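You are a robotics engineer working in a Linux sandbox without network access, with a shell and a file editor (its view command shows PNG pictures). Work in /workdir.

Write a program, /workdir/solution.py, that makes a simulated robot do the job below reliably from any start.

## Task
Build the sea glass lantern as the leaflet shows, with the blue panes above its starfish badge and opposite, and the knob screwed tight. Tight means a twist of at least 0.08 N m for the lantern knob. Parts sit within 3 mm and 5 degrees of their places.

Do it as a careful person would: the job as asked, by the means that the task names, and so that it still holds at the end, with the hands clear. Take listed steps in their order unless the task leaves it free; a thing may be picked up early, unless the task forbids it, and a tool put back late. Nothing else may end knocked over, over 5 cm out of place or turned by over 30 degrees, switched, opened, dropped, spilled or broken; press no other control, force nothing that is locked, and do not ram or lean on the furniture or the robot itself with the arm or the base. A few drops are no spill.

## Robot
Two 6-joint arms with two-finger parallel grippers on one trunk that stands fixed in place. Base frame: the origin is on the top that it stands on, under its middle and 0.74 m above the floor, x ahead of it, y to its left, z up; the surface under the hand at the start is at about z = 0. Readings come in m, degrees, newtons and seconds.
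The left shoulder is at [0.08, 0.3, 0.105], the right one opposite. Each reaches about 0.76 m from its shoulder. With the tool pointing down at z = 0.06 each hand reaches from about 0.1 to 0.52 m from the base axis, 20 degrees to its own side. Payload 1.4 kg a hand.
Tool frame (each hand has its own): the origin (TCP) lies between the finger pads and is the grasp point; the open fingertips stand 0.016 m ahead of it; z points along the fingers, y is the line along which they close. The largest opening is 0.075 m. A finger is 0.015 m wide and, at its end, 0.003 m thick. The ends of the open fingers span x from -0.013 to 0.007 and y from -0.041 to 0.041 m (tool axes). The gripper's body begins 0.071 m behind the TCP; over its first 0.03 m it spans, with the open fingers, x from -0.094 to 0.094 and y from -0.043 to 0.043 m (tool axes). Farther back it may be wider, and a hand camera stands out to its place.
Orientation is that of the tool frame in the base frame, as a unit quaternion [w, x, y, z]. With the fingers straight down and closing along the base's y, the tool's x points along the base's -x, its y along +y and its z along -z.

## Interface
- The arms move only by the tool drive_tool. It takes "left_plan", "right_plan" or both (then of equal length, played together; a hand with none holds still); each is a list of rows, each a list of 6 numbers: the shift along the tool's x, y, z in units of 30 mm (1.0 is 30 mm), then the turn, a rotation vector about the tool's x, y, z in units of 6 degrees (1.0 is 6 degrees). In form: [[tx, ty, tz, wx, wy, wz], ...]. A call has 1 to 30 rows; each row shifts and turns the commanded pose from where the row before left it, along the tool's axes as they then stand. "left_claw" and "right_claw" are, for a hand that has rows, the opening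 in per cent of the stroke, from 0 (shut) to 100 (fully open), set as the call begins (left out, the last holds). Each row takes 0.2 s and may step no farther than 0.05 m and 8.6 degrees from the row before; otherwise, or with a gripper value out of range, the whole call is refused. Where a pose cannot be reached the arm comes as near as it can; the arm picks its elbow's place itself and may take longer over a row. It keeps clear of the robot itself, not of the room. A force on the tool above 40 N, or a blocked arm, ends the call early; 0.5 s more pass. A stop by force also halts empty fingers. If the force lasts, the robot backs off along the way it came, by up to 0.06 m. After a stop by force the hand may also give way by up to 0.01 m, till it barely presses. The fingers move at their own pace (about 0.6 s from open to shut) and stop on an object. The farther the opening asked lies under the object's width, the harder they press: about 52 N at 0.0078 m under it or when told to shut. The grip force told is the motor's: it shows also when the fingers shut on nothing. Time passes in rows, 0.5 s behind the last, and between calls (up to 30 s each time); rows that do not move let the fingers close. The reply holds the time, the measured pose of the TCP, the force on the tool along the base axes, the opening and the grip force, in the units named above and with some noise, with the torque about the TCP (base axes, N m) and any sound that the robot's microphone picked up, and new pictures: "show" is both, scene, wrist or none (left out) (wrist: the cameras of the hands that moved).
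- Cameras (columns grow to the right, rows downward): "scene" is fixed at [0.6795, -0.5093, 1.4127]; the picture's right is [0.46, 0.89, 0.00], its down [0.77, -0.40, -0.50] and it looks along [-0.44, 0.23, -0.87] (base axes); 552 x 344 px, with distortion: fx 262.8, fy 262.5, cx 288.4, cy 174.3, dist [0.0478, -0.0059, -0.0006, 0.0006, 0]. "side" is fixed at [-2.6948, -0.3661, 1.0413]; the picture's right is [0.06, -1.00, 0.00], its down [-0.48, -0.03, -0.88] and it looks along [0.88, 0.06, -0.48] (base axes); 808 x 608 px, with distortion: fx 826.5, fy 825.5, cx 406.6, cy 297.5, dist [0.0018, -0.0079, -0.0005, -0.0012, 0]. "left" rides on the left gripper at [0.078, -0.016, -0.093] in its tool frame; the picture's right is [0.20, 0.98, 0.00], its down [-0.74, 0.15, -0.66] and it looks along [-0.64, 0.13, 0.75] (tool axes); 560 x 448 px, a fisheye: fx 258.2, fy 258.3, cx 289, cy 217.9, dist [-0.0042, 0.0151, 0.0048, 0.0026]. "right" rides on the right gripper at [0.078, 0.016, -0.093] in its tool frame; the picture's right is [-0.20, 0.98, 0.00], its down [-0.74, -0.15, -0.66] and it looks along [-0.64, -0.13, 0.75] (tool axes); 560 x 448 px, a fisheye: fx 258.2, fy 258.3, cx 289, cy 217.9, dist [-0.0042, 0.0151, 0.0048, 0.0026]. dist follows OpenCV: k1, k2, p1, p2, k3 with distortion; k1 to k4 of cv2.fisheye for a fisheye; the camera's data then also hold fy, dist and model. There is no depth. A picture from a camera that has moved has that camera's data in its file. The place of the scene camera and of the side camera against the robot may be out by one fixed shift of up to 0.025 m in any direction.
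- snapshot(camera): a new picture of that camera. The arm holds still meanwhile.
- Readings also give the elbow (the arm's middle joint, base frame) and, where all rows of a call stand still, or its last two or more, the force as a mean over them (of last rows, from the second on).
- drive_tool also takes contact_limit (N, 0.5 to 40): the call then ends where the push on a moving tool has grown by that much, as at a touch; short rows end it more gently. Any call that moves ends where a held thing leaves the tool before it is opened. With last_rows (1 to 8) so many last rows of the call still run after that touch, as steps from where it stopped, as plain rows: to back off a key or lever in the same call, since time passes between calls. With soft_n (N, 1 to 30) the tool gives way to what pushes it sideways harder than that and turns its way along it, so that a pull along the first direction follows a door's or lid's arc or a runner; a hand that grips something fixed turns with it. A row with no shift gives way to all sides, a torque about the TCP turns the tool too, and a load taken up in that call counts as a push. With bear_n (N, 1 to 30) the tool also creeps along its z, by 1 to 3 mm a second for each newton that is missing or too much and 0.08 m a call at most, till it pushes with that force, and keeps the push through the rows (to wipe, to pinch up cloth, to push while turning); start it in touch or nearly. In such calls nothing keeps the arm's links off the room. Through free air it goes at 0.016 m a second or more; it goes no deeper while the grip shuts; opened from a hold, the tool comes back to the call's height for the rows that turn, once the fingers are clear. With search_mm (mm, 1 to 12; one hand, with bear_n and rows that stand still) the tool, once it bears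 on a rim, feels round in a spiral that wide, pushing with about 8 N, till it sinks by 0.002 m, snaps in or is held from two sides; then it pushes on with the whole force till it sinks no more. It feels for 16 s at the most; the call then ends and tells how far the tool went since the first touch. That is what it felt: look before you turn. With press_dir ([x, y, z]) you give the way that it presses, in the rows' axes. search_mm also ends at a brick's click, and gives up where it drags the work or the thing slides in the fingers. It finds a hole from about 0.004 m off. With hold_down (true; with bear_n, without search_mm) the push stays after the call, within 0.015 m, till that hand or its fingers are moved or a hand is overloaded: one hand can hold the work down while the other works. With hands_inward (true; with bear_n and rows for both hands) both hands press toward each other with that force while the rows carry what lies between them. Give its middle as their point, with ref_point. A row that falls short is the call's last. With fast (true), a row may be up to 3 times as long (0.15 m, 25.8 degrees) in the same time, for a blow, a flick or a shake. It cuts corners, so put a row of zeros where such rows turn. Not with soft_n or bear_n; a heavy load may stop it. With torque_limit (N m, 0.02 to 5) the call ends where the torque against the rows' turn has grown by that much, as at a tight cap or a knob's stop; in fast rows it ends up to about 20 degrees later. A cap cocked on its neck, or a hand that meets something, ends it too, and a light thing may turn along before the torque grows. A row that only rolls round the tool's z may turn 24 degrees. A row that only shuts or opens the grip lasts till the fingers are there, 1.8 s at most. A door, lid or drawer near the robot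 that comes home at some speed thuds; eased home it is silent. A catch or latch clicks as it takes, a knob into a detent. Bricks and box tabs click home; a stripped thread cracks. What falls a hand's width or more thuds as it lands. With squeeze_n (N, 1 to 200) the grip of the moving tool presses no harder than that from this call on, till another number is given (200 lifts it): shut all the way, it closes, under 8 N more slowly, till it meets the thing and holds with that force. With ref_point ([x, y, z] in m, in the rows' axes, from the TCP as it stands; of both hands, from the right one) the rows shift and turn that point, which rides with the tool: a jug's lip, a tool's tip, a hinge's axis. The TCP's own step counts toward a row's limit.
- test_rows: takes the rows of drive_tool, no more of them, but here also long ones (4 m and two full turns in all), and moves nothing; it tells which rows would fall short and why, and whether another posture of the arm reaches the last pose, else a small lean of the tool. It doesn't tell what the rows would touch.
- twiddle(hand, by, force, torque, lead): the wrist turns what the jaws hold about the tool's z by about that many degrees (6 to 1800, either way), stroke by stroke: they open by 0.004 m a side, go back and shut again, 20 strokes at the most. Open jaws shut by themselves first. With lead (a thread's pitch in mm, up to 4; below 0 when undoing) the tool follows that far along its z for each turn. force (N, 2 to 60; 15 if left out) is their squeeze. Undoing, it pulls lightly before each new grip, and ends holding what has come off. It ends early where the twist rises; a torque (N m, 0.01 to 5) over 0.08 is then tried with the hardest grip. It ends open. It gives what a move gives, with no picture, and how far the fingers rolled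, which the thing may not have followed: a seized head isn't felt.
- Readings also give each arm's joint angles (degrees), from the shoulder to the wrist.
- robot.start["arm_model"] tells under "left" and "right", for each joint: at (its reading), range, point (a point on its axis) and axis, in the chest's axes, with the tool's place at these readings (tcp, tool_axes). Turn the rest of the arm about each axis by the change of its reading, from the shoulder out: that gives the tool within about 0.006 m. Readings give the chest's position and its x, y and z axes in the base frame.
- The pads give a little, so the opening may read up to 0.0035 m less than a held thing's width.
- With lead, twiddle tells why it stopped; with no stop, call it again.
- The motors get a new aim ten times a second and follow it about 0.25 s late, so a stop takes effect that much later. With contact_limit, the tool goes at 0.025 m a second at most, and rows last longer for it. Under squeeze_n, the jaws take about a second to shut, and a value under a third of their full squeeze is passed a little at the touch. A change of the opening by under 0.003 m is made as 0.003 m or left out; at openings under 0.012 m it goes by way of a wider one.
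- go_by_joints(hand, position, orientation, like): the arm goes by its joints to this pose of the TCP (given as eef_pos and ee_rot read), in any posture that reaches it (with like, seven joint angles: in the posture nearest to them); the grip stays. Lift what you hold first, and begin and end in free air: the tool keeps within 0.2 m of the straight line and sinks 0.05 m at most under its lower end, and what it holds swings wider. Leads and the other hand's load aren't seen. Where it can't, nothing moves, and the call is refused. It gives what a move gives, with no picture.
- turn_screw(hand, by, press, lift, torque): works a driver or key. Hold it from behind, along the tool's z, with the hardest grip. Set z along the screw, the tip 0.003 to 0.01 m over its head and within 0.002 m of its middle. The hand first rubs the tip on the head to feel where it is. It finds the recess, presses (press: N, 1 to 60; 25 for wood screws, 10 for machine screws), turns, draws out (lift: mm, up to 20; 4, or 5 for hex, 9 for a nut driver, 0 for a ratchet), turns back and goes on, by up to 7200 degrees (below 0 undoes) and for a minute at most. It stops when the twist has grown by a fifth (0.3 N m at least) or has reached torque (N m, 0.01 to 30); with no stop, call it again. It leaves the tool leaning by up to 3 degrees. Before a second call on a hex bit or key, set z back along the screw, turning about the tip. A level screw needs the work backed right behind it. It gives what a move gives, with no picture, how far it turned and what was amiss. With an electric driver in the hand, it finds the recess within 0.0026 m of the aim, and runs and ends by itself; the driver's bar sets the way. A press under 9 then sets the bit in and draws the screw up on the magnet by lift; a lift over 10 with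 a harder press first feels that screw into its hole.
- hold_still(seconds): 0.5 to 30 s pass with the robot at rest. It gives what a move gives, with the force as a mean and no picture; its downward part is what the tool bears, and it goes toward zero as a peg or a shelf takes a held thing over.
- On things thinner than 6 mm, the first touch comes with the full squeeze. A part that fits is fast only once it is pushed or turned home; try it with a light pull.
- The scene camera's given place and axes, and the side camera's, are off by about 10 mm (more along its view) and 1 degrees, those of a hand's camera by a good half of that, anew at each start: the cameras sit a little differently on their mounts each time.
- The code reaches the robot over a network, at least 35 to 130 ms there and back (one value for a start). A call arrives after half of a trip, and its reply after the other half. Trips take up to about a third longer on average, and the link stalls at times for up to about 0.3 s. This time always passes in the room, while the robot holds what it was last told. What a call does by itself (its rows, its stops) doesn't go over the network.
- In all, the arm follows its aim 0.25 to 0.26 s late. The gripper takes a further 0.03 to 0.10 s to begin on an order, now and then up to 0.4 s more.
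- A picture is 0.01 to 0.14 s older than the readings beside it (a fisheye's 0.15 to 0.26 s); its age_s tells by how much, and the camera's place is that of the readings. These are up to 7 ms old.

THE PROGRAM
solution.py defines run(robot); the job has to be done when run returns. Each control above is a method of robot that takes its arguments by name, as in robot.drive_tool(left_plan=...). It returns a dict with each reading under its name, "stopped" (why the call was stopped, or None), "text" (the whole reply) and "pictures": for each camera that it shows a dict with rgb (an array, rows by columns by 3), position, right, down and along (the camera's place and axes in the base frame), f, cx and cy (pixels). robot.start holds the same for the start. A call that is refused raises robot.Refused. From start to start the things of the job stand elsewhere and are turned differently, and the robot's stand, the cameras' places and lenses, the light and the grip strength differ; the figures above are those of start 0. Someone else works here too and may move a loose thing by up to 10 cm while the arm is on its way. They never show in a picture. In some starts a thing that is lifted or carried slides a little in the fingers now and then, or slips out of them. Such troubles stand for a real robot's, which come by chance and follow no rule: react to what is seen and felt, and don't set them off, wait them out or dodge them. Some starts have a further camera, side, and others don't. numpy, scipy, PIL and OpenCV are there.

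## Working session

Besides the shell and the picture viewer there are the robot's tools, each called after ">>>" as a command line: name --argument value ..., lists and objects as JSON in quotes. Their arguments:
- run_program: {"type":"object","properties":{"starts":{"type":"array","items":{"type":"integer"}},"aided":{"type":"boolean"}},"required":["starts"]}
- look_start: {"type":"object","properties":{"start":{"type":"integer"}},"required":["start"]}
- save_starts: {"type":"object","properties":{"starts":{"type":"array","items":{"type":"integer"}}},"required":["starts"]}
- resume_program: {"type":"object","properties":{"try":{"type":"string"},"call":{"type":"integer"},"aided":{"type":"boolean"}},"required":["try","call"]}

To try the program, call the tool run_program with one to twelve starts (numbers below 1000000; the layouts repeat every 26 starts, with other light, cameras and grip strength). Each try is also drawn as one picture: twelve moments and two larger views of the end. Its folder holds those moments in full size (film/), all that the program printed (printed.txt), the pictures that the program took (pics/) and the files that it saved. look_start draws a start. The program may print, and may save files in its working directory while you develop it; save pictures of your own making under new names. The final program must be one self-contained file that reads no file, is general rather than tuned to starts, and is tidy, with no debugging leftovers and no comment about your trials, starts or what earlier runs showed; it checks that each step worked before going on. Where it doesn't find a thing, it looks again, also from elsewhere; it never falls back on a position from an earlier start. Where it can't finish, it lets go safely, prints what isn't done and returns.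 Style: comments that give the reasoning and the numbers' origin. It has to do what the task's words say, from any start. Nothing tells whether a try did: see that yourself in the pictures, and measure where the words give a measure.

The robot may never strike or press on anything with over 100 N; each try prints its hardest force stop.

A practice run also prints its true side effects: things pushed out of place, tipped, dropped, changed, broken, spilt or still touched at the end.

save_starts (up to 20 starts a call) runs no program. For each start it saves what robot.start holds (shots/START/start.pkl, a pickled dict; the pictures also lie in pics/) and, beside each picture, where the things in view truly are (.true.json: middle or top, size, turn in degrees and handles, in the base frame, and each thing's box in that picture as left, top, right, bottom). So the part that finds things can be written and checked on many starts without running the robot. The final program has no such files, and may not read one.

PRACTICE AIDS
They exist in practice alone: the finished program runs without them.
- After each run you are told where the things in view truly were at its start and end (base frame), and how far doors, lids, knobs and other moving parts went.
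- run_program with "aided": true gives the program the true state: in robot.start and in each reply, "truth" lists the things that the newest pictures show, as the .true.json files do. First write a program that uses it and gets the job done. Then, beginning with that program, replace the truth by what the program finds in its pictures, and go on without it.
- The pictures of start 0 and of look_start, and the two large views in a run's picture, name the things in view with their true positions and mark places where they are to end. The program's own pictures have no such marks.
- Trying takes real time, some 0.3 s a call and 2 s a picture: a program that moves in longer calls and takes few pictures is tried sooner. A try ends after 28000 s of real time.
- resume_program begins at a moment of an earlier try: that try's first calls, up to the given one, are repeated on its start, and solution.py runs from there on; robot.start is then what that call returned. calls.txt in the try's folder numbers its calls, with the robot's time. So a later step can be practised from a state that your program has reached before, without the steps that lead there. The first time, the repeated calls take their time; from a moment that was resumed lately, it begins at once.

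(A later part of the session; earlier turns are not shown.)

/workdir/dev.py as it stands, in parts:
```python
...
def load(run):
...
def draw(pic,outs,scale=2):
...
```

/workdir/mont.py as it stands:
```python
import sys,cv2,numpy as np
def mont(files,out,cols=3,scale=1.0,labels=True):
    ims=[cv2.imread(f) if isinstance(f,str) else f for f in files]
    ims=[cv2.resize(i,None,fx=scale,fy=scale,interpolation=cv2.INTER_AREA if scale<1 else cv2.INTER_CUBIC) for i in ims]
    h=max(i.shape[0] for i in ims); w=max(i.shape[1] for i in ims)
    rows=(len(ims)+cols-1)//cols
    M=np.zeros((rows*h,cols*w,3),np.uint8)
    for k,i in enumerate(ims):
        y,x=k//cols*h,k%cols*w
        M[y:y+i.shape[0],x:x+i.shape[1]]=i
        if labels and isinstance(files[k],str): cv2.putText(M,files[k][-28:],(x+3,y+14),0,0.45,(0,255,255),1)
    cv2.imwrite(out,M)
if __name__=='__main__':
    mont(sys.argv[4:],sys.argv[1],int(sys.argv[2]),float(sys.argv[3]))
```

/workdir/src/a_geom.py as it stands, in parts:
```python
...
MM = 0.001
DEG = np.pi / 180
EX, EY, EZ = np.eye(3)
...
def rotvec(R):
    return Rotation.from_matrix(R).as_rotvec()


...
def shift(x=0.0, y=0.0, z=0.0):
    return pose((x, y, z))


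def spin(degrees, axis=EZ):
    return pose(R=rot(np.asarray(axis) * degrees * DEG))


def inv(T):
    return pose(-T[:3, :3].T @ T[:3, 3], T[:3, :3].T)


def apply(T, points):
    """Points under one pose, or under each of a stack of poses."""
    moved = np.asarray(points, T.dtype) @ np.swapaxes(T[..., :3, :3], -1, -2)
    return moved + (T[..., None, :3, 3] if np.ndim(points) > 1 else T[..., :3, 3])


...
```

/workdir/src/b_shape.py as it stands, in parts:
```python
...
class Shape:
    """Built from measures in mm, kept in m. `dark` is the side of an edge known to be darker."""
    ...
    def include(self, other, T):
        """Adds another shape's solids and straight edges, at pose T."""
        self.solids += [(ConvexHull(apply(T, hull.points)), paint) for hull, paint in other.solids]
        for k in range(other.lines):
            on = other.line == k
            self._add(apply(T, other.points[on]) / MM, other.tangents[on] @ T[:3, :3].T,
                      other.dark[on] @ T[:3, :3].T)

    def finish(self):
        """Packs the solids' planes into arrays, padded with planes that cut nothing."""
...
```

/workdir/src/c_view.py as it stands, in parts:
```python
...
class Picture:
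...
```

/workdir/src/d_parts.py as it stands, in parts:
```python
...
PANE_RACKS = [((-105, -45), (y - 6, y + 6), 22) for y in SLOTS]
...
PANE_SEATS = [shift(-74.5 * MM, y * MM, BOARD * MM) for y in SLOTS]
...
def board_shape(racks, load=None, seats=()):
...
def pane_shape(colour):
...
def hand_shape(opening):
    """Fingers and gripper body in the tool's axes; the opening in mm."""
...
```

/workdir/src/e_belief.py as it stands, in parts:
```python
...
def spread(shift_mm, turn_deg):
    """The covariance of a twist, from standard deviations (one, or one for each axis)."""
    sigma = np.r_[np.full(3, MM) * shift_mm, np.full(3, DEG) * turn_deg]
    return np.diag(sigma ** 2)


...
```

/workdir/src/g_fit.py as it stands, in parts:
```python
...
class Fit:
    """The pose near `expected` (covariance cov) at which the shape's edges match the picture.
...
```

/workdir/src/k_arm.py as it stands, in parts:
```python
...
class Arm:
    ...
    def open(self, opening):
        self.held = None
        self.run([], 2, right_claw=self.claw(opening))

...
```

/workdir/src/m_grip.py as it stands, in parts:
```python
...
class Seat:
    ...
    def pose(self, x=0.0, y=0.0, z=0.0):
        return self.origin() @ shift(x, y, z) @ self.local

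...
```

>>> run_program --starts '[20,14,2,15,17,21,23,24]' --aided true

```text
start 20: the program ran to its end; ended at 1251 s after 590 calls; force stops 0; side effects: lantern pane3 is still touched; picture: runs/027_start20/film.png
truly, at the start (base frame, m): lantern post middle [0.604, -0.468, 0.069], turned -44.0 degrees; lantern post middle [0.642, -0.427, 0.069], turned -44.0 degrees; lantern post middle [0.681, -0.387, 0.069], turned -44.0 degrees; lantern post middle [0.72, -0.346, 0.069], turned -44.0 degrees; blue mosaic pane middle [0.253, 0.117, 0.055], turned -45.0 degrees; green mosaic pane middle [0.134, -0.001, 0.055], turned -45.0 degrees; green mosaic pane middle [0.214, 0.078, 0.055], turned -45.0 degrees; blue mosaic pane middle [0.174, 0.038, 0.055], turned -45.0 degrees; brass candle holder middle [0.209, -0.063, 0.019], turned -45.0 degrees; battery candle middle [0.272, -0.108, 0.037], turned 58.0 degrees; lantern top frame middle [0.319, -0.004, 0.013], turned -45.0 degrees; lantern roof middle [0.583, -0.268, 0.039], turned 71.0 degrees; lantern knob middle [0.494, -0.406, 0.024], turned -14.0 degrees; lantern pane board middle [0.246, 0.006, 0.011], turned -45.0 degrees; lantern leaflet middle [0.605, 0.002, 0.133], turned -46.0 degrees
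truly, at the end (base frame, m): lantern post middle [0.33, -0.175, 0.075], turned 45.0 degrees; lantern post middle [0.398, -0.243, 0.075], turned 45.0 degrees; lantern post middle [0.398, -0.107, 0.075], turned 46.0 degrees; lantern post middle [0.466, -0.175, 0.075], turned 45.0 degrees; blue mosaic pane middle [0.364, -0.209, 0.079], turned 135.0 degrees; green mosaic pane middle [0.432, -0.208, 0.079], turned -135.0 degrees; green mosaic pane middle [0.355, -0.145, 0.203], turned -134.0 degrees; blue mosaic pane middle [0.432, -0.141, 0.079], turned 134.0 degrees; brass candle holder middle [0.208, -0.063, 0.019], turned -45.0 degrees; battery candle middle [0.272, -0.108, 0.037], turned 58.0 degrees; lantern top frame middle [0.319, -0.004, 0.013], turned -45.0 degrees; lantern roof middle [0.583, -0.268, 0.039], turned 71.0 degrees; lantern knob middle [0.494, -0.406, 0.024], turned -14.0 degrees; lantern base middle [0.398, -0.175, 0.019], turned -45.0 degrees; lantern pane board middle [0.246, 0.005, 0.011], turned -45.0 degrees; lantern leaflet middle [0.605, 0.002, 0.133], turned -46.0 degrees

start 14: the program crashed; ended at 369 s after 154 calls; force stops 0; side effects: none; picture: runs/027_start14/film.png
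truly, at the start (base frame, m): lantern post middle [0.587, -0.454, 0.069], turned -45.0 degrees; lantern post middle [0.626, -0.414, 0.069], turned -45.0 degrees; lantern post middle [0.666, -0.375, 0.069], turned -45.0 degrees; lantern post middle [0.706, -0.335, 0.069], turned -45.0 degrees; blue mosaic pane middle [0.253, 0.117, 0.055], turned -45.0 degrees; green mosaic pane middle [0.134, -0.001, 0.055], turned -45.0 degrees; green mosaic pane middle [0.214, 0.078, 0.055], turned -45.0 degrees; blue mosaic pane middle [0.174, 0.038, 0.055], turned -45.0 degrees; brass candle holder middle [0.209, -0.063, 0.019], turned -45.0 degrees; battery candle middle [0.269, -0.102, 0.037], turned 126.0 degrees; lantern top frame middle [0.319, -0.004, 0.013], turned -45.0 degrees; lantern roof middle [0.602, -0.264, 0.039], turned -134.0 degrees; lantern knob middle [0.46, -0.366, 0.024], turned 141.0 degrees; lantern base middle [0.398, -0.175, 0.019], turned -45.0 degrees; lantern post board middle [0.578, -0.327, 0.012], turned -45.0 degrees; lantern pane board middle [0.246, 0.006, 0.011], turned -45.0 degrees
truly, at the end (base frame, m): lantern post middle [0.33, -0.174, 0.075], turned 45.0 degrees; lantern post middle [0.398, -0.243, 0.075], turned 45.0 degrees; lantern post middle [0.398, -0.107, 0.075], turned 45.0 degrees; lantern post middle [0.466, -0.175, 0.075], turned 45.0 degrees; blue mosaic pane middle [0.365, -0.209, 0.079], turned 135.0 degrees; green mosaic pane middle [0.134, -0.001, 0.055], turned -45.0 degrees; green mosaic pane middle [0.213, 0.078, 0.055], turned -45.0 degrees; blue mosaic pane middle [0.431, -0.14, 0.079], turned 135.0 degrees; brass candle holder middle [0.209, -0.063, 0.019], turned -45.0 degrees; battery candle middle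 [0.269, -0.102, 0.037], turned 126.0 degrees; lantern top frame middle [0.319, -0.004, 0.013], turned -45.0 degrees; lantern roof middle [0.603, -0.265, 0.039], turned -134.0 degrees; lantern knob middle [0.46, -0.366, 0.024], turned 141.0 degrees; lantern pane board middle [0.246, 0.006, 0.011], turned -45.0 degrees; lantern base middle [0.398, -0.175, 0.019], turned -45.0 degrees; lantern leaflet middle [0.578, 0.046, 0.133], turned -45.0 degrees
Traceback (most recent call last):
  File "solution.py", line 2648, in run
    mover.pick(thing, handling, hold, lift, 0.6)
    ~~~~~~~~~~^^^^^^^^^^^^^^^^^^^^^^^^^^^^^^^^^^
  File "solution.py", line 2047, in pick
    self.reach(thing, handling, hold, least)
    ~~~~~~~~~~^^^^^^^^^^^^^^^^^^^^^^^^^^^^^^
  File "solution.py", line 2030, in reach
    self.confirm(thing, least)
    ~~~~~~~~~~~~^^^^^^^^^^^^^^
  File "solution.py", line 2014, in confirm
    raise Trouble(f"the {thing.name} is not where it was")
<run_path>.Trouble: the green pane is not where it was

start 2: the program crashed; ended at 368 s after 157 calls; force stops 0; side effects: none; picture: runs/027_start2/film.png
truly, at the start (base frame, m): lantern post middle [0.587, -0.454, 0.069], turned -45.0 degrees; lantern post middle [0.626, -0.414, 0.069], turned -45.0 degrees; lantern post middle [0.666, -0.375, 0.069], turned -45.0 degrees; lantern post middle [0.706, -0.335, 0.069], turned -45.0 degrees; blue mosaic pane middle [0.253, 0.117, 0.055], turned -45.0 degrees; green mosaic pane middle [0.134, -0.001, 0.055], turned -45.0 degrees; green mosaic pane middle [0.214, 0.078, 0.055], turned -45.0 degrees; blue mosaic pane middle [0.174, 0.038, 0.055], turned -45.0 degrees; battery candle middle [0.229, -0.136, 0.037], turned 149.0 degrees; lantern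 top frame middle [0.319, -0.004, 0.013], turned -45.0 degrees; lantern roof middle [0.576, -0.265, 0.039], turned -45.0 degrees; lantern knob middle [0.449, -0.337, 0.024], turned -103.0 degrees; lantern base middle [0.398, -0.175, 0.019], turned -45.0 degrees; lantern post board middle [0.578, -0.327, 0.012], turned -45.0 degrees; lantern pane board middle [0.246, 0.006, 0.011], turned -45.0 degrees; lantern leaflet middle [0.636, -0.037, 0.133], turned -48.0 degrees
truly, at the end (base frame, m): lantern post middle [0.33, -0.175, 0.075], turned 45.0 degrees; lantern post middle [0.398, -0.243, 0.075], turned 45.0 degrees; lantern post middle [0.398, -0.107, 0.075], turned 45.0 degrees; lantern post middle [0.466, -0.175, 0.075], turned 45.0 degrees; blue mosaic pane middle [0.364, -0.209, 0.079], turned 135.0 degrees; green mosaic pane middle [0.134, -0.001, 0.055], turned -45.0 degrees; green mosaic pane middle [0.214, 0.078, 0.055], turned -45.0 degrees; blue mosaic pane middle [0.432, -0.14, 0.079], turned 135.0 degrees; brass candle holder middle [0.209, -0.063, 0.019], turned -45.0 degrees; battery candle middle [0.229, -0.136, 0.037], turned 149.0 degrees; lantern top frame middle [0.319, -0.003, 0.013], turned -45.0 degrees; lantern roof middle [0.576, -0.265, 0.039], turned -45.0 degrees; lantern knob middle [0.449, -0.337, 0.024], turned -103.0 degrees; lantern pane board middle [0.246, 0.006, 0.011], turned -45.0 degrees; lantern base middle [0.398, -0.175, 0.019], turned -45.0 degrees; lantern leaflet middle [0.636, -0.037, 0.133], turned -48.0 degrees
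Traceback (most recent call last):
  File "solution.py", line 2648, in run
    mover.pick(thing, handling, hold, lift, 0.6)
    ~~~~~~~~~~^^^^^^^^^^^^^^^^^^^^^^^^^^^^^^^^^^
  File "solution.py", line 2047, in pick
    self.reach(thing, handling, hold, least)
    ~~~~~~~~~~^^^^^^^^^^^^^^^^^^^^^^^^^^^^^^
  File "solution.py", line 2030, in reach
    self.confirm(thing, least)
    ~~~~~~~~~~~~^^^^^^^^^^^^^^
  File "solution.py", line 2014, in confirm
    raise Trouble(f"the {thing.name} is not where it was")
<run_path>.Trouble: the green pane is not where it was

start 15: the program ran to its end; ended at 680 s after 306 calls; force stops 0; side effects: lantern pane2 is still touched; picture: runs/027_start15/film.png
truly, at the start (base frame, m): lantern post middle [0.587, -0.454, 0.069], turned -45.0 degrees; lantern post middle [0.626, -0.414, 0.069], turned -45.0 degrees; lantern post middle [0.666, -0.375, 0.069], turned -45.0 degrees; lantern post middle [0.706, -0.335, 0.069], turned -45.0 degrees; blue mosaic pane middle [0.253, 0.117, 0.055], turned -45.0 degrees; green mosaic pane middle [0.134, -0.001, 0.055], turned -45.0 degrees; green mosaic pane middle [0.214, 0.078, 0.055], turned -45.0 degrees; blue mosaic pane middle [0.174, 0.038, 0.055], turned -45.0 degrees; brass candle holder middle [0.209, -0.063, 0.019], turned -45.0 degrees; battery candle middle [0.26, -0.095, 0.037], turned -50.0 degrees; lantern top frame middle [0.319, -0.004, 0.013], turned -45.0 degrees; lantern roof middle [0.576, -0.265, 0.039], turned -45.0 degrees; lantern knob middle [0.474, -0.325, 0.024], turned -123.0 degrees; lantern base middle [0.398, -0.175, 0.019], turned -45.0 degrees; lantern post board middle [0.578, -0.327, 0.012], turned -45.0 degrees; lantern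 pane board middle [0.246, 0.006, 0.011], turned -45.0 degrees
truly, at the end (base frame, m): lantern post middle [0.331, -0.173, 0.075], turned 45.0 degrees; lantern post middle [0.4, -0.241, 0.075], turned 45.0 degrees; lantern post middle [0.398, -0.107, 0.075], turned 45.0 degrees; lantern post middle [0.466, -0.175, 0.075], turned 45.0 degrees; blue mosaic pane middle [0.366, -0.207, 0.079], turned 136.0 degrees; green mosaic pane middle [0.432, -0.209, 0.18], turned -132.0 degrees; green mosaic pane middle [0.214, 0.078, 0.055], turned -45.0 degrees; blue mosaic pane middle [0.432, -0.141, 0.079], turned 136.0 degrees; brass candle holder middle [0.209, -0.063, 0.019], turned -45.0 degrees; battery candle middle [0.26, -0.095, 0.037], turned -50.0 degrees; lantern top frame middle [0.319, -0.004, 0.013], turned -45.0 degrees; lantern roof middle [0.577, -0.265, 0.039], turned -45.0 degrees; lantern knob middle [0.474, -0.325, 0.024], turned -123.0 degrees; lantern base middle [0.398, -0.175, 0.019], turned -45.0 degrees; lantern post board middle [0.579, -0.327, 0.012], turned -45.0 degrees; lantern leaflet middle [0.612, 0.004, 0.133], turned -45.0 degrees

start 17: the program ran to its end; ended at 1242 s after 557 calls; force stops 0; side effects: lantern pane3 is still touched; picture: runs/027_start17/film.png
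truly, at the start (base frame, m): lantern post middle [0.587, -0.454, 0.069], turned -45.0 degrees; lantern post middle [0.626, -0.414, 0.069], turned -45.0 degrees; lantern post middle [0.666, -0.375, 0.069], turned -45.0 degrees; lantern post middle [0.706, -0.335, 0.069], turned -45.0 degrees; blue mosaic pane middle [0.253, 0.117, 0.055], turned -45.0 degrees; green mosaic pane middle [0.134, -0.001, 0.055], turned -45.0 degrees; green mosaic pane middle [0.214, 0.078, 0.055], turned -45.0 degrees; blue mosaic pane middle [0.174, 0.038, 0.055], turned -45.0 degrees; brass candle holder middle [0.209, -0.063, 0.019], turned -45.0 degrees; battery candle middle [0.26, -0.115, 0.037], turned -45.0 degrees; lantern top frame middle [0.337, -0.013, 0.013], turned -49.0 degrees; lantern roof middle [0.6, -0.283, 0.039], turned -41.0 degrees; lantern knob middle [0.445, -0.319, 0.024], turned -20.0 degrees; lantern base middle [0.398, -0.175, 0.019], turned -45.0 degrees; lantern post board middle [0.578, -0.327, 0.012], turned -45.0 degrees; lantern pane board middle [0.246, 0.006, 0.011], turned -45.0 degrees
truly, at the end (base frame, m): lantern post middle [0.33, -0.174, 0.075], turned 45.0 degrees; lantern post middle [0.398, -0.242, 0.075], turned 45.0 degrees; lantern post middle [0.398, -0.106, 0.075], turned 45.0 degrees; lantern post middle [0.466, -0.175, 0.075], turned 45.0 degrees; blue mosaic pane middle [0.365, -0.208, 0.079], turned 135.0 degrees; green mosaic pane middle [0.432, -0.208, 0.079], turned -135.0 degrees; green mosaic pane middle [0.376, -0.134, 0.179], turned -136.0 degrees; blue mosaic pane middle [0.433, -0.141, 0.079], turned 134.0 degrees; brass candle holder middle [0.209, -0.063, 0.019], turned -45.0 degrees; battery candle middle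 [0.26, -0.115, 0.037], turned -45.0 degrees; lantern top frame middle [0.337, -0.014, 0.013], turned -49.0 degrees; lantern roof middle [0.6, -0.282, 0.039], turned -41.0 degrees; lantern knob middle [0.446, -0.319, 0.024], turned -20.0 degrees; lantern base middle [0.398, -0.174, 0.019], turned -45.0 degrees; lantern pane board middle [0.246, 0.006, 0.011], turned -45.0 degrees; lantern leaflet middle [0.543, 0.055, 0.133], turned -42.0 degrees

start 21: the program crashed; ended at 361 s after 168 calls; force stops 0; side effects: none; picture: runs/027_start21/film.png
truly, at the start (base frame, m): lantern post middle [0.605, -0.464, 0.069], turned -38.0 degrees; lantern post middle [0.64, -0.42, 0.069], turned -38.0 degrees; lantern post middle [0.675, -0.376, 0.069], turned -38.0 degrees; lantern post middle [0.709, -0.332, 0.069], turned -38.0 degrees; blue mosaic pane middle [0.253, 0.117, 0.055], turned -45.0 degrees; green mosaic pane middle [0.134, -0.001, 0.055], turned -45.0 degrees; green mosaic pane middle [0.214, 0.078, 0.055], turned -45.0 degrees; blue mosaic pane middle [0.174, 0.038, 0.055], turned -45.0 degrees; brass candle holder middle [0.209, -0.063, 0.019], turned -45.0 degrees; battery candle middle [0.254, -0.128, 0.037], turned -100.0 degrees; lantern top frame middle [0.319, -0.004, 0.013], turned -45.0 degrees; lantern roof middle [0.573, -0.278, 0.039], turned -38.0 degrees; lantern knob middle [0.463, -0.34, 0.024], turned 176.0 degrees; lantern base middle [0.398, -0.175, 0.019], turned -45.0 degrees; lantern post board middle [0.582, -0.339, 0.012], turned -38.0 degrees; lantern pane board middle [0.246, 0.006, 0.011], turned -45.0 degrees
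truly, at the end (base frame, m): lantern post middle [0.33, -0.175, 0.075], turned 45.0 degrees; lantern post middle [0.398, -0.242, 0.075], turned 45.0 degrees; lantern post middle [0.398, -0.107, 0.075], turned 44.0 degrees; lantern post middle [0.466, -0.175, 0.075], turned 45.0 degrees; blue mosaic pane middle [0.364, -0.208, 0.079], turned 135.0 degrees; green mosaic pane middle [0.136, 0.001, 0.055], turned -46.0 degrees; green mosaic pane middle [0.217, 0.081, 0.055], turned -46.0 degrees; blue mosaic pane middle [0.432, -0.141, 0.079], turned 135.0 degrees; brass candle holder middle [0.21, -0.061, 0.019], turned -45.0 degrees; battery candle middle [0.254, -0.127, 0.037], turned -100.0 degrees; lantern top frame middle [0.32, -0.003, 0.013], turned -45.0 degrees; lantern roof middle [0.573, -0.278, 0.039], turned -38.0 degrees; lantern knob middle [0.464, -0.341, 0.024], turned 176.0 degrees; lantern pane board middle [0.248, 0.007, 0.011], turned -46.0 degrees; lantern base middle [0.398, -0.175, 0.019], turned -45.0 degrees; lantern leaflet middle [0.654, -0.029, 0.133], turned -46.0 degrees
Traceback (most recent call last):
  File "solution.py", line 2648, in run
    mover.pick(thing, handling, hold, lift, 0.6)
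    ~~~~~~~~~~^^^^^^^^^^^^^^^^^^^^^^^^^^^^^^^^^^
  File "solution.py", line 2047, in pick
    self.reach(thing, handling, hold, least)
    ~~~~~~~~~~^^^^^^^^^^^^^^^^^^^^^^^^^^^^^^
  File "solution.py", line 2030, in reach
    self.confirm(thing, least)
    ~~~~~~~~~~~~^^^^^^^^^^^^^^
  File "solution.py", line 2014, in confirm
    raise Trouble(f"the {thing.name} is not where it was")
<run_path>.Trouble: the green pane is not where it was

start 23: the program crashed; ended at 342 s after 152 calls; force stops 0; side effects: none; picture: runs/027_start23/film.png
truly, at the start (base frame, m): lantern post middle [0.587, -0.454, 0.069], turned -45.0 degrees; lantern post middle [0.626, -0.414, 0.069], turned -45.0 degrees; lantern post middle [0.666, -0.375, 0.069], turned -45.0 degrees; lantern post middle [0.706, -0.335, 0.069], turned -45.0 degrees; blue mosaic pane middle [0.253, 0.117, 0.055], turned -45.0 degrees; green mosaic pane middle [0.134, -0.001, 0.055], turned -45.0 degrees; green mosaic pane middle [0.214, 0.078, 0.055], turned -45.0 degrees; blue mosaic pane middle [0.174, 0.038, 0.055], turned -45.0 degrees; battery candle middle [0.256, -0.126, 0.037], turned 164.0 degrees; lantern top frame middle [0.319, -0.004, 0.013], turned -45.0 degrees; lantern roof middle [0.576, -0.265, 0.039], turned -45.0 degrees; lantern knob middle [0.455, -0.337, 0.024], turned -7.0 degrees; lantern base middle [0.398, -0.175, 0.019], turned -45.0 degrees; lantern post board middle [0.578, -0.327, 0.012], turned -45.0 degrees; lantern pane board middle [0.246, 0.006, 0.011], turned -45.0 degrees; lantern leaflet middle [0.619, -0.012, 0.133], turned -43.0 degrees
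truly, at the end (base frame, m): lantern post middle [0.33, -0.175, 0.075], turned 45.0 degrees; lantern post middle [0.398, -0.242, 0.075], turned 45.0 degrees; lantern post middle [0.398, -0.107, 0.075], turned 45.0 degrees; lantern post middle [0.466, -0.175, 0.075], turned 45.0 degrees; blue mosaic pane middle [0.364, -0.208, 0.079], turned 135.0 degrees; green mosaic pane middle [0.135, -0.001, 0.055], turned -45.0 degrees; green mosaic pane middle [0.214, 0.078, 0.055], turned -45.0 degrees; blue mosaic pane middle [0.432, -0.14, 0.079], turned 135.0 degrees; brass candle holder middle [0.209, -0.063, 0.019], turned -45.0 degrees; battery candle middle [0.256, -0.126, 0.037], turned 164.0 degrees; lantern top frame middle [0.319, -0.003, 0.013], turned -45.0 degrees; lantern roof middle [0.576, -0.265, 0.039], turned -45.0 degrees; lantern knob middle [0.455, -0.338, 0.024], turned -7.0 degrees; lantern pane board middle [0.247, 0.006, 0.011], turned -45.0 degrees; lantern base middle [0.398, -0.175, 0.019], turned -45.0 degrees; lantern leaflet middle [0.619, -0.012, 0.133], turned -43.0 degrees
Traceback (most recent call last):
  File "solution.py", line 2648, in run
    mover.pick(thing, handling, hold, lift, 0.6)
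    ~~~~~~~~~~^^^^^^^^^^^^^^^^^^^^^^^^^^^^^^^^^^
  File "solution.py", line 2047, in pick
    self.reach(thing, handling, hold, least)
    ~~~~~~~~~~^^^^^^^^^^^^^^^^^^^^^^^^^^^^^^
  File "solution.py", line 2030, in reach
    self.confirm(thing, least)
    ~~~~~~~~~~~~^^^^^^^^^^^^^^
  File "solution.py", line 2014, in confirm
    raise Trouble(f"the {thing.name} is not where it was")
<run_path>.Trouble: the green pane is not where it was

start 24: the program crashed; ended at 353 s after 150 calls; force stops 0; side effects: none; picture: runs/027_start24/film.png
truly, at the start (base frame, m): lantern post middle [0.593, -0.46, 0.069], turned -44.0 degrees; lantern post middle [0.632, -0.42, 0.069], turned -44.0 degrees; lantern post middle [0.671, -0.38, 0.069], turned -44.0 degrees; lantern post middle [0.71, -0.339, 0.069], turned -44.0 degrees; blue mosaic pane middle [0.254, 0.114, 0.055], turned -46.0 degrees; green mosaic pane middle [0.133, -0.003, 0.055], turned -46.0 degrees; green mosaic pane middle [0.214, 0.075, 0.055], turned -46.0 degrees; blue mosaic pane middle [0.173, 0.036, 0.055], turned -46.0 degrees; brass candle holder middle [0.206, -0.066, 0.019], turned -46.0 degrees; battery candle middle [0.235, -0.143, 0.037], turned -92.0 degrees; lantern top frame middle [0.317, -0.008, 0.013], turned -46.0 degrees; lantern roof middle [0.609, -0.292, 0.039], turned 129.0 degrees; lantern knob middle [0.464, -0.359, 0.024], turned 164.0 degrees; lantern base middle [0.398, -0.175, 0.019], turned -45.0 degrees; lantern post board middle [0.582, -0.333, 0.012], turned -44.0 degrees; nautilus plaque middle [0.37, -0.203, -0.147], turned -45.0 degrees
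truly, at the end (base frame, m): lantern post middle [0.33, -0.175, 0.075], turned 45.0 degrees; lantern post middle [0.398, -0.243, 0.075], turned 45.0 degrees; lantern post middle [0.398, -0.107, 0.075], turned 45.0 degrees; lantern post middle [0.466, -0.175, 0.075], turned 45.0 degrees; blue mosaic pane middle [0.363, -0.209, 0.079], turned 135.0 degrees; green mosaic pane middle [0.133, -0.002, 0.055], turned -46.0 degrees; green mosaic pane middle [0.214, 0.075, 0.055], turned -46.0 degrees; blue mosaic pane middle [0.432, -0.14, 0.079], turned 135.0 degrees; brass candle holder middle [0.206, -0.065, 0.019], turned -46.0 degrees; battery candle middle [0.235, -0.143, 0.037], turned -93.0 degrees; lantern top frame middle [0.318, -0.008, 0.013], turned -46.0 degrees; lantern roof middle [0.609, -0.292, 0.039], turned 129.0 degrees; lantern knob middle [0.464, -0.359, 0.024], turned 164.0 degrees; lantern pane board middle [0.245, 0.003, 0.011], turned -46.0 degrees; left glass chamber board middle [0.197, -0.03, -0.156], turned -45.0 degrees; lantern base middle [0.398, -0.175, 0.019], turned -45.0 degrees
Traceback (most recent call last):
  File "solution.py", line 2648, in run
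    mover.pick(thing, handling, hold, lift, 0.6)
    ~~~~~~~~~~^^^^^^^^^^^^^^^^^^^^^^^^^^^^^^^^^^
  File "solution.py", line 2047, in pick
    self.reach(thing, handling, hold, least)
    ~~~~~~~~~~^^^^^^^^^^^^^^^^^^^^^^^^^^^^^^
  File "solution.py", line 2030, in reach
    self.confirm(thing, least)
    ~~~~~~~~~~~~^^^^^^^^^^^^^^
  File "solution.py", line 2014, in confirm
    raise Trouble(f"the {thing.name} is not where it was")
<run_path>.Trouble: the green pane is not where it was
```

```bash
cd /workdir; for s in 14 2 21 23 24; do tail -3 runs/027_start$s/log.txt | grep "  L"; done; grep -h -A6 "choose.*pane" runs/027_start{14,2,20}/log.txt | grep "choose\|   L" | cut -c1-130; f=$(ls runs/027_start14/L*.jpg | tail -1); g=$(ls runs/027_start2/L*.jpg | tail -1); python -c "
import cv2,numpy as np
a=cv2.imread('$f')[:560,200:900];b=cv2.imread('$g')[:560,200:900];cv2.imwrite('v/m.png',np.hstack([a,b]))"
```

```text
   L65  frame 0.98(2.0) board 0.49 pane 0.43 pane 0.63 holde 0.97
   L62  frame 0.99(1.4) board 0.59 pane 0.12 pane 0.63 holde 1.00
   L60  frame 0.99(2.1) board 0.59 pane 0.43 pane 0.88 holde 1.00
   L63  frame 0.94 board 0.31 pane 0.53 pane 0.80(1.2) holde 0.95
   L63  frame 0.98(2.0) board 0.62 pane 0.37 pane 0.68 holde 1.00
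choose blue pane cost 10.1 tilt 55 height 85 x -5 goal 1 [-0.   -0.    1.    0.43 -0.15  0.03]
choose blue pane cost 10.1 tilt 55 height 85 x -5 goal 1 [-0.   -0.    1.    0.43 -0.15  0.03]
   L35  board 0.40 pane 0.68(1.1) pane 0.71 pane 0.72 pane 0.93(1.9)
choose blue pane cost 11.4 tilt 35 height 62 x -3 goal 1 [-0.   -0.    1.    0.43 -0.15  0.03]
   L42  frame 1.00 board 0.30 pane 0.55 pane 0.99(1.0) pane 0.64(1.4) pane 0.52
   L43  frame 0.99(1.9) board 0.36 pane 0.74 pane 0.96(2.1) pane 0.58 pane 0.58
choose blue pane cost 3.5 tilt 35 height 72 x -3 goal 1 [-0.   -0.    1.    0.36 -0.22  0.03]
   L50  board 0.59(1.2) pane 0.98(2.4) pane 0.69(1.8) pane 0.55
choose blue pane cost 4.3 tilt 30 height 62 x -3 goal 1 [-0.   -0.    1.    0.36 -0.22  0.03]
   L57  board 0.57(1.2) pane 0.92(2.7) pane 0.74(1.1) pane 0.99(3.6)
   L58  board 0.50 pane 0.83 pane 0.61 pane 1.00(1.7)
choose green pane cost 1.3 tilt 25 height 87 x -3 goal 1 [-0.   -0.    1.    0.43 -0.22  0.03]
   L65  frame 0.98(2.0) board 0.49 pane 0.43 pane 0.63 holde 0.97
choose blue pane cost 10.1 tilt 60 height 79 x -5 goal 1 [-0.   -0.    1.    0.44 -0.15  0.03]
choose blue pane cost 10.1 tilt 60 height 79 x -5 goal 1 [-0.   -0.    1.    0.44 -0.15  0.03]
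   L35  board 0.17 pane 0.61(1.2) pane 0.33 pane 0.89 pane 0.99(4.6)
choose blue pane cost 9.3 tilt 60 height 79 x -5 goal 1 [-0.   -0.    1.    0.44 -0.15  0.03]
   L42  board 0.31(2.0) pane 0.52 pane 0.83 pane 0.84(1.2) pane 0.99
   L43  board 0.41(2.0) pane 0.54 pane 1.00(1.2) pane 0.89(1.9) pane 0.79(1.2)
choose blue pane cost 4.7 tilt 55 height 85 x -5 goal 1 [-0.   -0.    1.    0.37 -0.22  0.03]
   L52  board 0.34 pane 0.60(1.1) pane 0.66(1.8) pane 0.86
   L53  board 0.32 pane 0.12 pane 0.87(1.7) pane 0.97(1.1)
choose green pane cost 2.0 tilt 30 height 87 x -3 goal 1 [-0.   -0.    1.    0.44 -0.22  0.03]
   L62  frame 0.99(1.4) board 0.59 pane 0.12 pane 0.63 holde 1.00
choose blue pane cost 10.0 tilt 55 height 85 x -5 goal 1 [-0.   -0.    1.    0.43 -0.15  0.03]
choose blue pane cost 10.0 tilt 55 height 85 x -5 goal 1 [-0.   -0.    1.    0.43 -0.15  0.03]
   L36  board 0.21 pane 0.68(1.1) pane 0.76 pane 0.82(2.2) pane 0.94(1.0)
   L37  board 0.71(2.3) pane 0.61 pane 0.85 pane 0.94 pane 1.00
choose blue pane cost 3.7 tilt 45 height 86 x -4 goal 1 [-0.   -0.    1.    0.36 -0.22  0.03]
   L46  board 0.27 pane 0.61 pane 0.81(1.9) pane 0.95
   L47  board 0.72(1.9) pane 0.42 pane 0.81 pane 1.00
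choose green pane cost 1.6 tilt 30 height 87 x -3 goal 1 [-0.   -0.    1.    0.43 -0.22  0.03]
   L56  frame 0.99 board 0.58 pane 0.66 pane 0.84 holde 1.00
   L57  frame 0.99(1.1) board 0.52 pane 0.65 pane 0.78 holde 1.00
choose green pane cost 1.2 tilt 25 height 87 x -3 goal 1 [-0.   -0.    1.    0.36 -0.15  0.03]
   L123  frame 1.00 board 0.67 pane 0.97(1.5)
   L124  frame 1.00 board 0.58 pane 0.97
```

View /workdir/v/m.png

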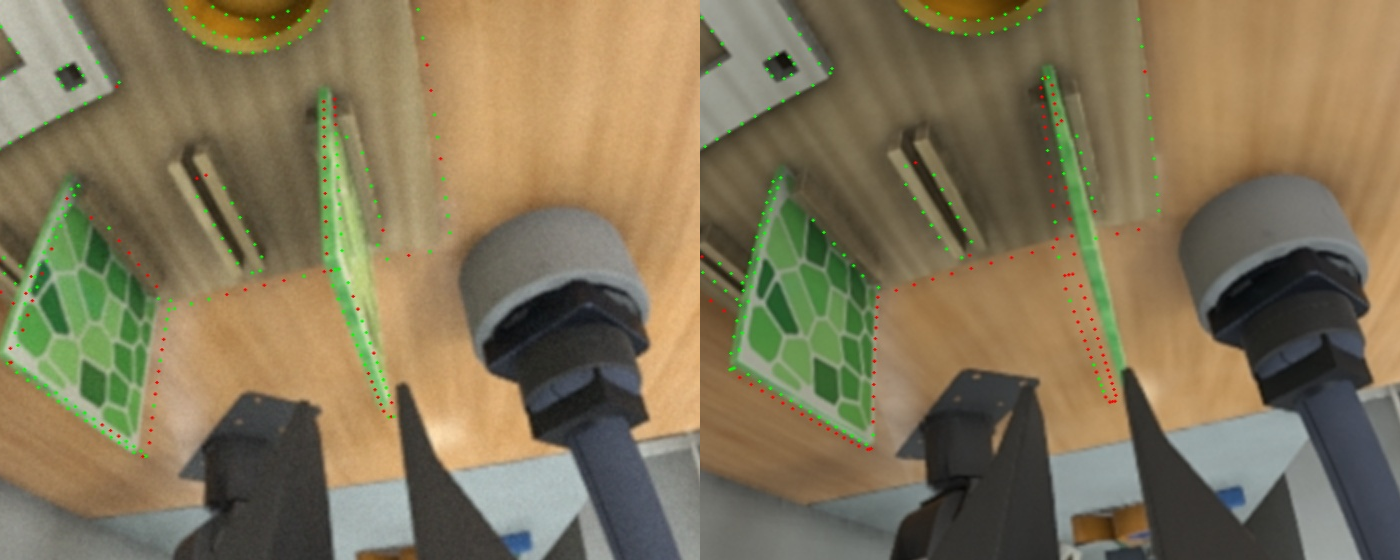

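```bash
cd /workdir && cat > t38.py <<'E'
"""t38.py run k...: camera pose implied by single things at their true poses, minus the believed one (base axes, at the pane board)"""
from dev import *
np.set_printoptions(precision=1)
run=sys.argv[1];s=int(run.split('start')[1])
B=shift(.246,.006,0)@spin(-45)
for k in map(int,sys.argv[2:]):
    d=pickle.load(open(f'runs/{run}/L{k:03d}.pkl','rb'));pic=Picture(d['data']);C=d['camera']
    things=d['things'];board=[T for n,T in things if n=='pane board'][0]
    print(k,'q',d['q'],'board',(inv(B)@board)[:3,3]/MM,rotvec((inv(B)@board)[:3,:3])/DEG)
    hand=[(hand_shape(round(d['opening']/MM,1)),inv(d['mount']))]
    panes=[(n,T) for n,T in things if n.endswith('pane') and abs((inv(board)@T)[2,3]-.008)<.004]
    sh=Shape()
    for n,T in panes:
        sh.include(pane_shape('green'),min(PANE_SEATS,key=lambda S:np.linalg.norm((board@S-T)[:3,3])))
    sh.finish()
    outs=[]
    for name,shape,T,others in [('panes',sh,board,hand),('board',board_shape(PANE_RACKS),board,hand+[(sh,inv(C)@board)])]+[(n,f(),T,hand) for n,T in things for m,f in (('top frame',frame_shape),('candle holder',holder_shape)) if n==m]:
        f=Fit(pic,shape,inv(C)@T,spread(3,1.5),others)
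        if f.seen>8:
            D=inv(B)@C@f.pose@inv(T)@B;outs.append(f)
            print('    %-14s seen %3.0f match %.2f'%(name,f.seen,f.match),'shift at pane top',(apply(D,(-.0745,-.03,.1))-(-.0745,-.03,.1))/MM,'turn',rotvec(D[:3,:3])/DEG)
    cv2.imwrite('v/m.png',draw(pic,outs)[:620])
E
python t38.py 027_start2 2 3 4 35 42 52 62
```

```text
Traceback (most recent call last):
  File "/workdir/t38.py", line 8, in <module>
    things=d['things'];board=[T for n,T in things if n=='pane board'][0]
                             ~~~~~~~~~~~~~~~~~~~~~~~~~~~~~~~~~~~~~~~~^^^
IndexError: list index out of range
```

View /workdir/v/m.png

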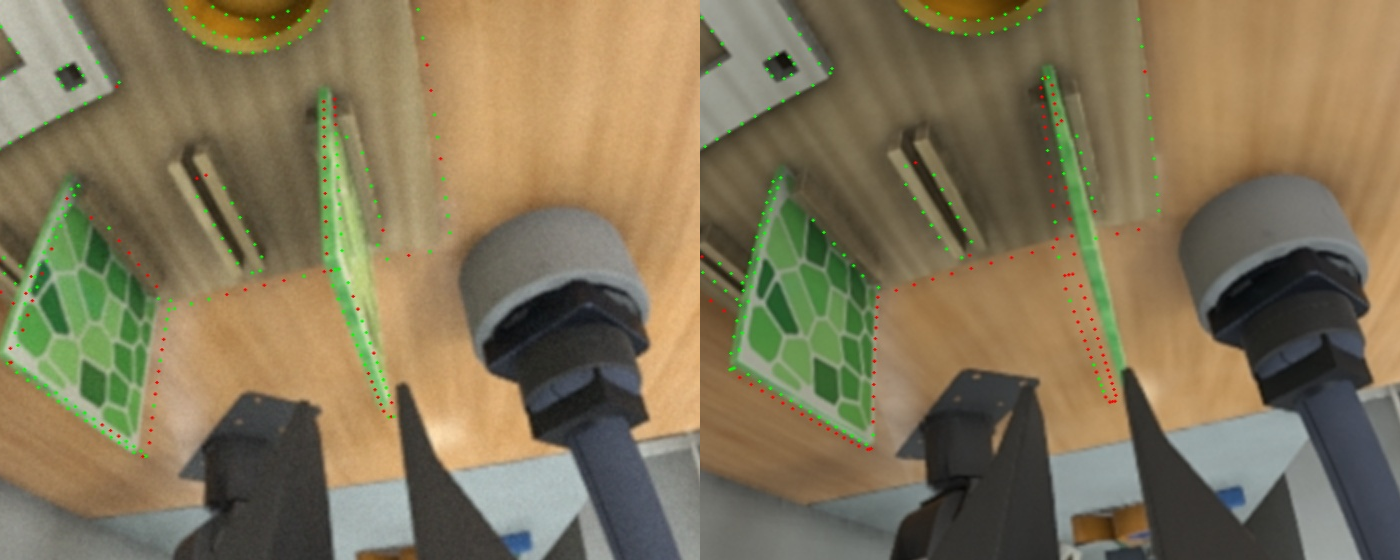

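```bash
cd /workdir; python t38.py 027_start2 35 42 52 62
```

```text
35 q [ 44.2  14.9  94.2  75.6  29.5 -88.9] board [12.2  1.   0.4] [-0.6 -0.1 -2. ]
    panes          seen 129 match 0.85 shift at pane top [ 1.4 -2.2 -2.1] turn [1.2 0.4 0.8]
    board          seen  27 match 0.70 shift at pane top [4.7 3.3 0. ] turn [-0.2  0.7 -0.1]
42 q [ 44.2  12.2  98.3  71.7  30.  -87.7] board [12.  -0.1  0.4] [-0.7 -0.1 -1.8]
    panes          seen 125 match 0.81 shift at pane top [ 1.7 -2.4 -1.8] turn [1.  0.3 0.5]
    board          seen  30 match 0.71 shift at pane top [4.9 2.7 0.1] turn [-0.3  0.7  0.2]
52 q [ 46.7  36.7  60.   81.4  34.7 -83.5] board [12.5 -0.1  0.5] [-0.6 -0.1 -1.8]
    panes          seen  75 match 0.75 shift at pane top [-1.  -2.2 -1.3] turn [0.9 0.  0.7]
    board          seen  31 match 0.72 shift at pane top [-0.7  0.1 -1.4] turn [1.3 0.4 0. ]
62 q [ 60.9   3.3  96.6  74.1  60.6 -68.6] board [12.9  0.5  0.5] [-0.7 -0.1 -1.9]
    panes          seen  72 match 0.86 shift at pane top [ 1.7 -2.8 -2.5] turn [1.  0.6 0.1]
    board          seen  43 match 0.53 shift at pane top [-3.  -5.5 -3.4] turn [ 1.  -1.5  0.4]
    top frame      seen  49 match 0.97 shift at pane top [-1.1  0.5 -2.6] turn [ 0.7 -0.1 -0.3]
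    candle holder  seen  10 match 1.00 shift at pane top [-0.2  0.  -0.2] turn [-0.  -0.1  0. ]
```

```bash
cd /workdir && cat > t39.py <<'E'
from dev import *
np.set_printoptions(precision=1)
for run in sys.argv[1:]:
  print(run)
  fs=sorted(glob.glob(f'runs/{run}/L*.pkl'))
  for f in [fs[k] for k in (6,7,12,25,34,41,50) if k<len(fs)]:
    d=pickle.load(open(f,'rb'));th=dict(d['things']);line=f[-8:-4]
    for n in ('base','pane board','post board','top frame','roof'):
        if n in th: T=th[n];line+='  %s z%.1f tilt %s'%(n[:4],T[2,3]/MM,np.cross(EZ,T[:3,2])[:2]@spin(-45)[:2,:2]/DEG)
    print(line)
E
python t39.py 027_start2 027_start14 027_start20 025_start139
```

```text
027_start2
L007  base z-0.5 tilt [ 0.2 -0.1]  pane z0.1 tilt [-0.6 -0.2]  post z-0.1 tilt [ 0.  -0.1]  top  z7.8 tilt [ 0.1 -0. ]  roof z8.0 tilt [0.2 0. ]
L008  base z-0.5 tilt [ 0.2 -0.1]  pane z0.1 tilt [-0.6 -0.2]  post z-0.1 tilt [ 0.  -0.1]  top  z7.8 tilt [ 0.1 -0. ]  roof z8.0 tilt [0.2 0. ]
L013  base z-0.5 tilt [ 0.1 -0. ]  pane z0.1 tilt [-0.6 -0.2]  post z-0.1 tilt [ 0.1 -0.1]  top  z7.8 tilt [ 0.1 -0. ]  roof z8.0 tilt [ 0.2 -0. ]
L026  base z-0.5 tilt [ 0.1 -0.1]  pane z0.3 tilt [-0.6 -0.1]  post z-0.2 tilt [ 0.1 -0.2]  top  z7.7 tilt [ 0.1 -0. ]  roof z8.1 tilt [ 0.2 -0.1]
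L035  base z-0.4 tilt [ 0.1 -0.1]  pane z0.4 tilt [-0.6 -0.1]  post z-0.2 tilt [ 0.  -0.2]  top  z7.7 tilt [0.1 0. ]  roof z8.1 tilt [ 0.2 -0.1]
L042  base z-0.4 tilt [ 0.1 -0. ]  pane z0.4 tilt [-0.7 -0. ]  post z-0.3 tilt [ 0.  -0.2]  top  z7.7 tilt [0.1 0. ]  roof z8.0 tilt [ 0.2 -0.1]
L051  base z-0.3 tilt [ 0.1 -0. ]  pane z0.5 tilt [-0.7 -0. ]  post z-0.4 tilt [ 0.  -0.2]  top  z7.7 tilt [0.1 0. ]  roof z8.0 tilt [ 0.2 -0.1]
027_start14
L007  base z-0.3 tilt [ 0.2 -0.1]  pane z0.8 tilt [-0.4 -0.1]  post z-0.0 tilt [ 0.1 -0. ]  top  z7.8 tilt [ 0.1 -0. ]  roof z8.1 tilt [ 0.4 -0.3]
L008  base z-0.3 tilt [ 0.2 -0.1]  pane z0.8 tilt [-0.4 -0.1]  post z-0.0 tilt [ 0.1 -0. ]  top  z7.8 tilt [ 0.1 -0. ]  roof z8.1 tilt [ 0.4 -0.3]
L013  base z-0.4 tilt [ 0.1 -0. ]  pane z0.8 tilt [-0.4 -0.1]  post z0.0 tilt [ 0.1 -0.1]  top  z7.8 tilt [ 0.1 -0. ]  roof z8.0 tilt [ 0.4 -0.4]
L026  base z-0.3 tilt [ 0.2 -0. ]  pane z0.8 tilt [-0.4 -0.1]  post z-0.0 tilt [ 0.1 -0.2]  top  z7.8 tilt [ 0.1 -0. ]  roof z8.1 tilt [ 0.3 -0.4]
L035  base z-0.2 tilt [ 0.2 -0. ]  pane z0.8 tilt [-0.4 -0.1]  post z-0.1 tilt [ 0.1 -0.2]  top  z7.9 tilt [0.1 0. ]  roof z8.1 tilt [ 0.3 -0.4]
L042  base z-0.2 tilt [ 0.2 -0. ]  pane z1.0 tilt [-0.5 -0.1]  post z-0.1 tilt [ 0.1 -0.2]  top  z7.9 tilt [0.1 0. ]  roof z8.1 tilt [ 0.2 -0.3]
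L051  base z-0.2 tilt [ 0.1 -0. ]  pane z0.9 tilt [-0.4 -0.1]  post z-0.1 tilt [ 0.1 -0.2]  top  z8.0 tilt [0.1 0. ]  roof z8.2 tilt [ 0.2 -0.3]
027_start20
L007  base z-0.4 tilt [ 0.2 -0.1]  pane z0.5 tilt [-0.5 -0.1]  post z-0.1 tilt [ 0.1 -0.1]  top  z7.9 tilt [ 0.1 -0. ]  roof z8.2 tilt [ 0.3 -0.3]
L008  base z-0.4 tilt [ 0.2 -0.1]  pane z0.5 tilt [-0.5 -0.1]  post z-0.1 tilt [ 0.1 -0.1]  top  z7.9 tilt [ 0.1 -0. ]  roof z8.1 tilt [ 0.3 -0.3]
L013  base z-0.4 tilt [ 0.2 -0. ]  pane z0.5 tilt [-0.5 -0.1]  post z-0.0 tilt [ 0.1 -0.1]  top  z7.9 tilt [ 0.1 -0. ]  roof z7.9 tilt [ 0.2 -0.1]
L026  base z-0.4 tilt [ 0.1 -0. ]  pane z0.5 tilt [-0.4 -0.1]  post z-0.1 tilt [ 0.1 -0.1]  top  z7.8 tilt [ 0.1 -0. ]  roof z8.0 tilt [ 0.1 -0.1]
L035  base z-0.2 tilt [ 0.2 -0.1]  pane z0.5 tilt [-0.4 -0.1]  post z-0.2 tilt [ 0.1 -0.2]  top  z7.8 tilt [0. 0.]  roof z8.1 tilt [ 0.1 -0. ]
L042  base z-0.2 tilt [ 0.1 -0. ]  pane z0.4 tilt [-0.3 -0.1]  post z-0.2 tilt [ 0.1 -0.2]  top  z7.8 tilt [0. 0.]  roof z8.1 tilt [ 0.1 -0. ]
L051  base z-0.2 tilt [ 0.1 -0. ]  pane z0.4 tilt [-0.3 -0.1]  post z-0.2 tilt [ 0.1 -0.2]  top  z7.9 tilt [0. 0.]  roof z8.1 tilt [ 0.1 -0.1]
025_start139
L007  base z-0.0 tilt [-0.  0.]  pane z-0.1 tilt [-0.1  0. ]  post z-0.0 tilt [-0.1 -0.1]  top  z8.1 tilt [0. 0.]  roof z8.0 tilt [0. 0.]
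L008  base z-0.0 tilt [-0.  0.]  pane z-0.2 tilt [-0.1  0. ]  post z0.0 tilt [-0.1 -0.1]  top  z8.0 tilt [0. 0.]  roof z8.0 tilt [0. 0.]
L013  base z0.0 tilt [-0.1  0.1]  pane z-0.2 tilt [-0.1  0. ]  post z-0.1 tilt [-0.1 -0.1]  top  z8.0 tilt [0.  0.1]  roof z8.2 tilt [0.1 0.1]
L026  base z0.1 tilt [-0.1  0.1]  pane z-0.2 tilt [-0.1  0. ]  post z-0.2 tilt [-0.1 -0.1]  top  z8.0 tilt [0.  0.1]  roof z8.2 tilt [0.1 0. ]
L035  base z0.1 tilt [-0.1  0.1]  pane z-0.2 tilt [-0.1  0. ]  post z-0.2 tilt [-0.1 -0.2]  top  z8.0 tilt [0.  0.1]  roof z8.2 tilt [0. 0.]
L042  base z0.1 tilt [-0.   0.1]  pane z-0.2 tilt [-0.1  0. ]  post z-0.3 tilt [-0.1 -0.2]  top  z8.0 tilt [0.  0.1]  roof z8.1 tilt [0.1 0. ]
L051  base z0.0 tilt [-0.   0.1]  pane z-0.2 tilt [-0.1  0.1]  post z-0.4 tilt [-0.1 -0.2]  top  z8.0 tilt [0.  0.1]  roof z8.0 tilt [0.1 0. ]
```

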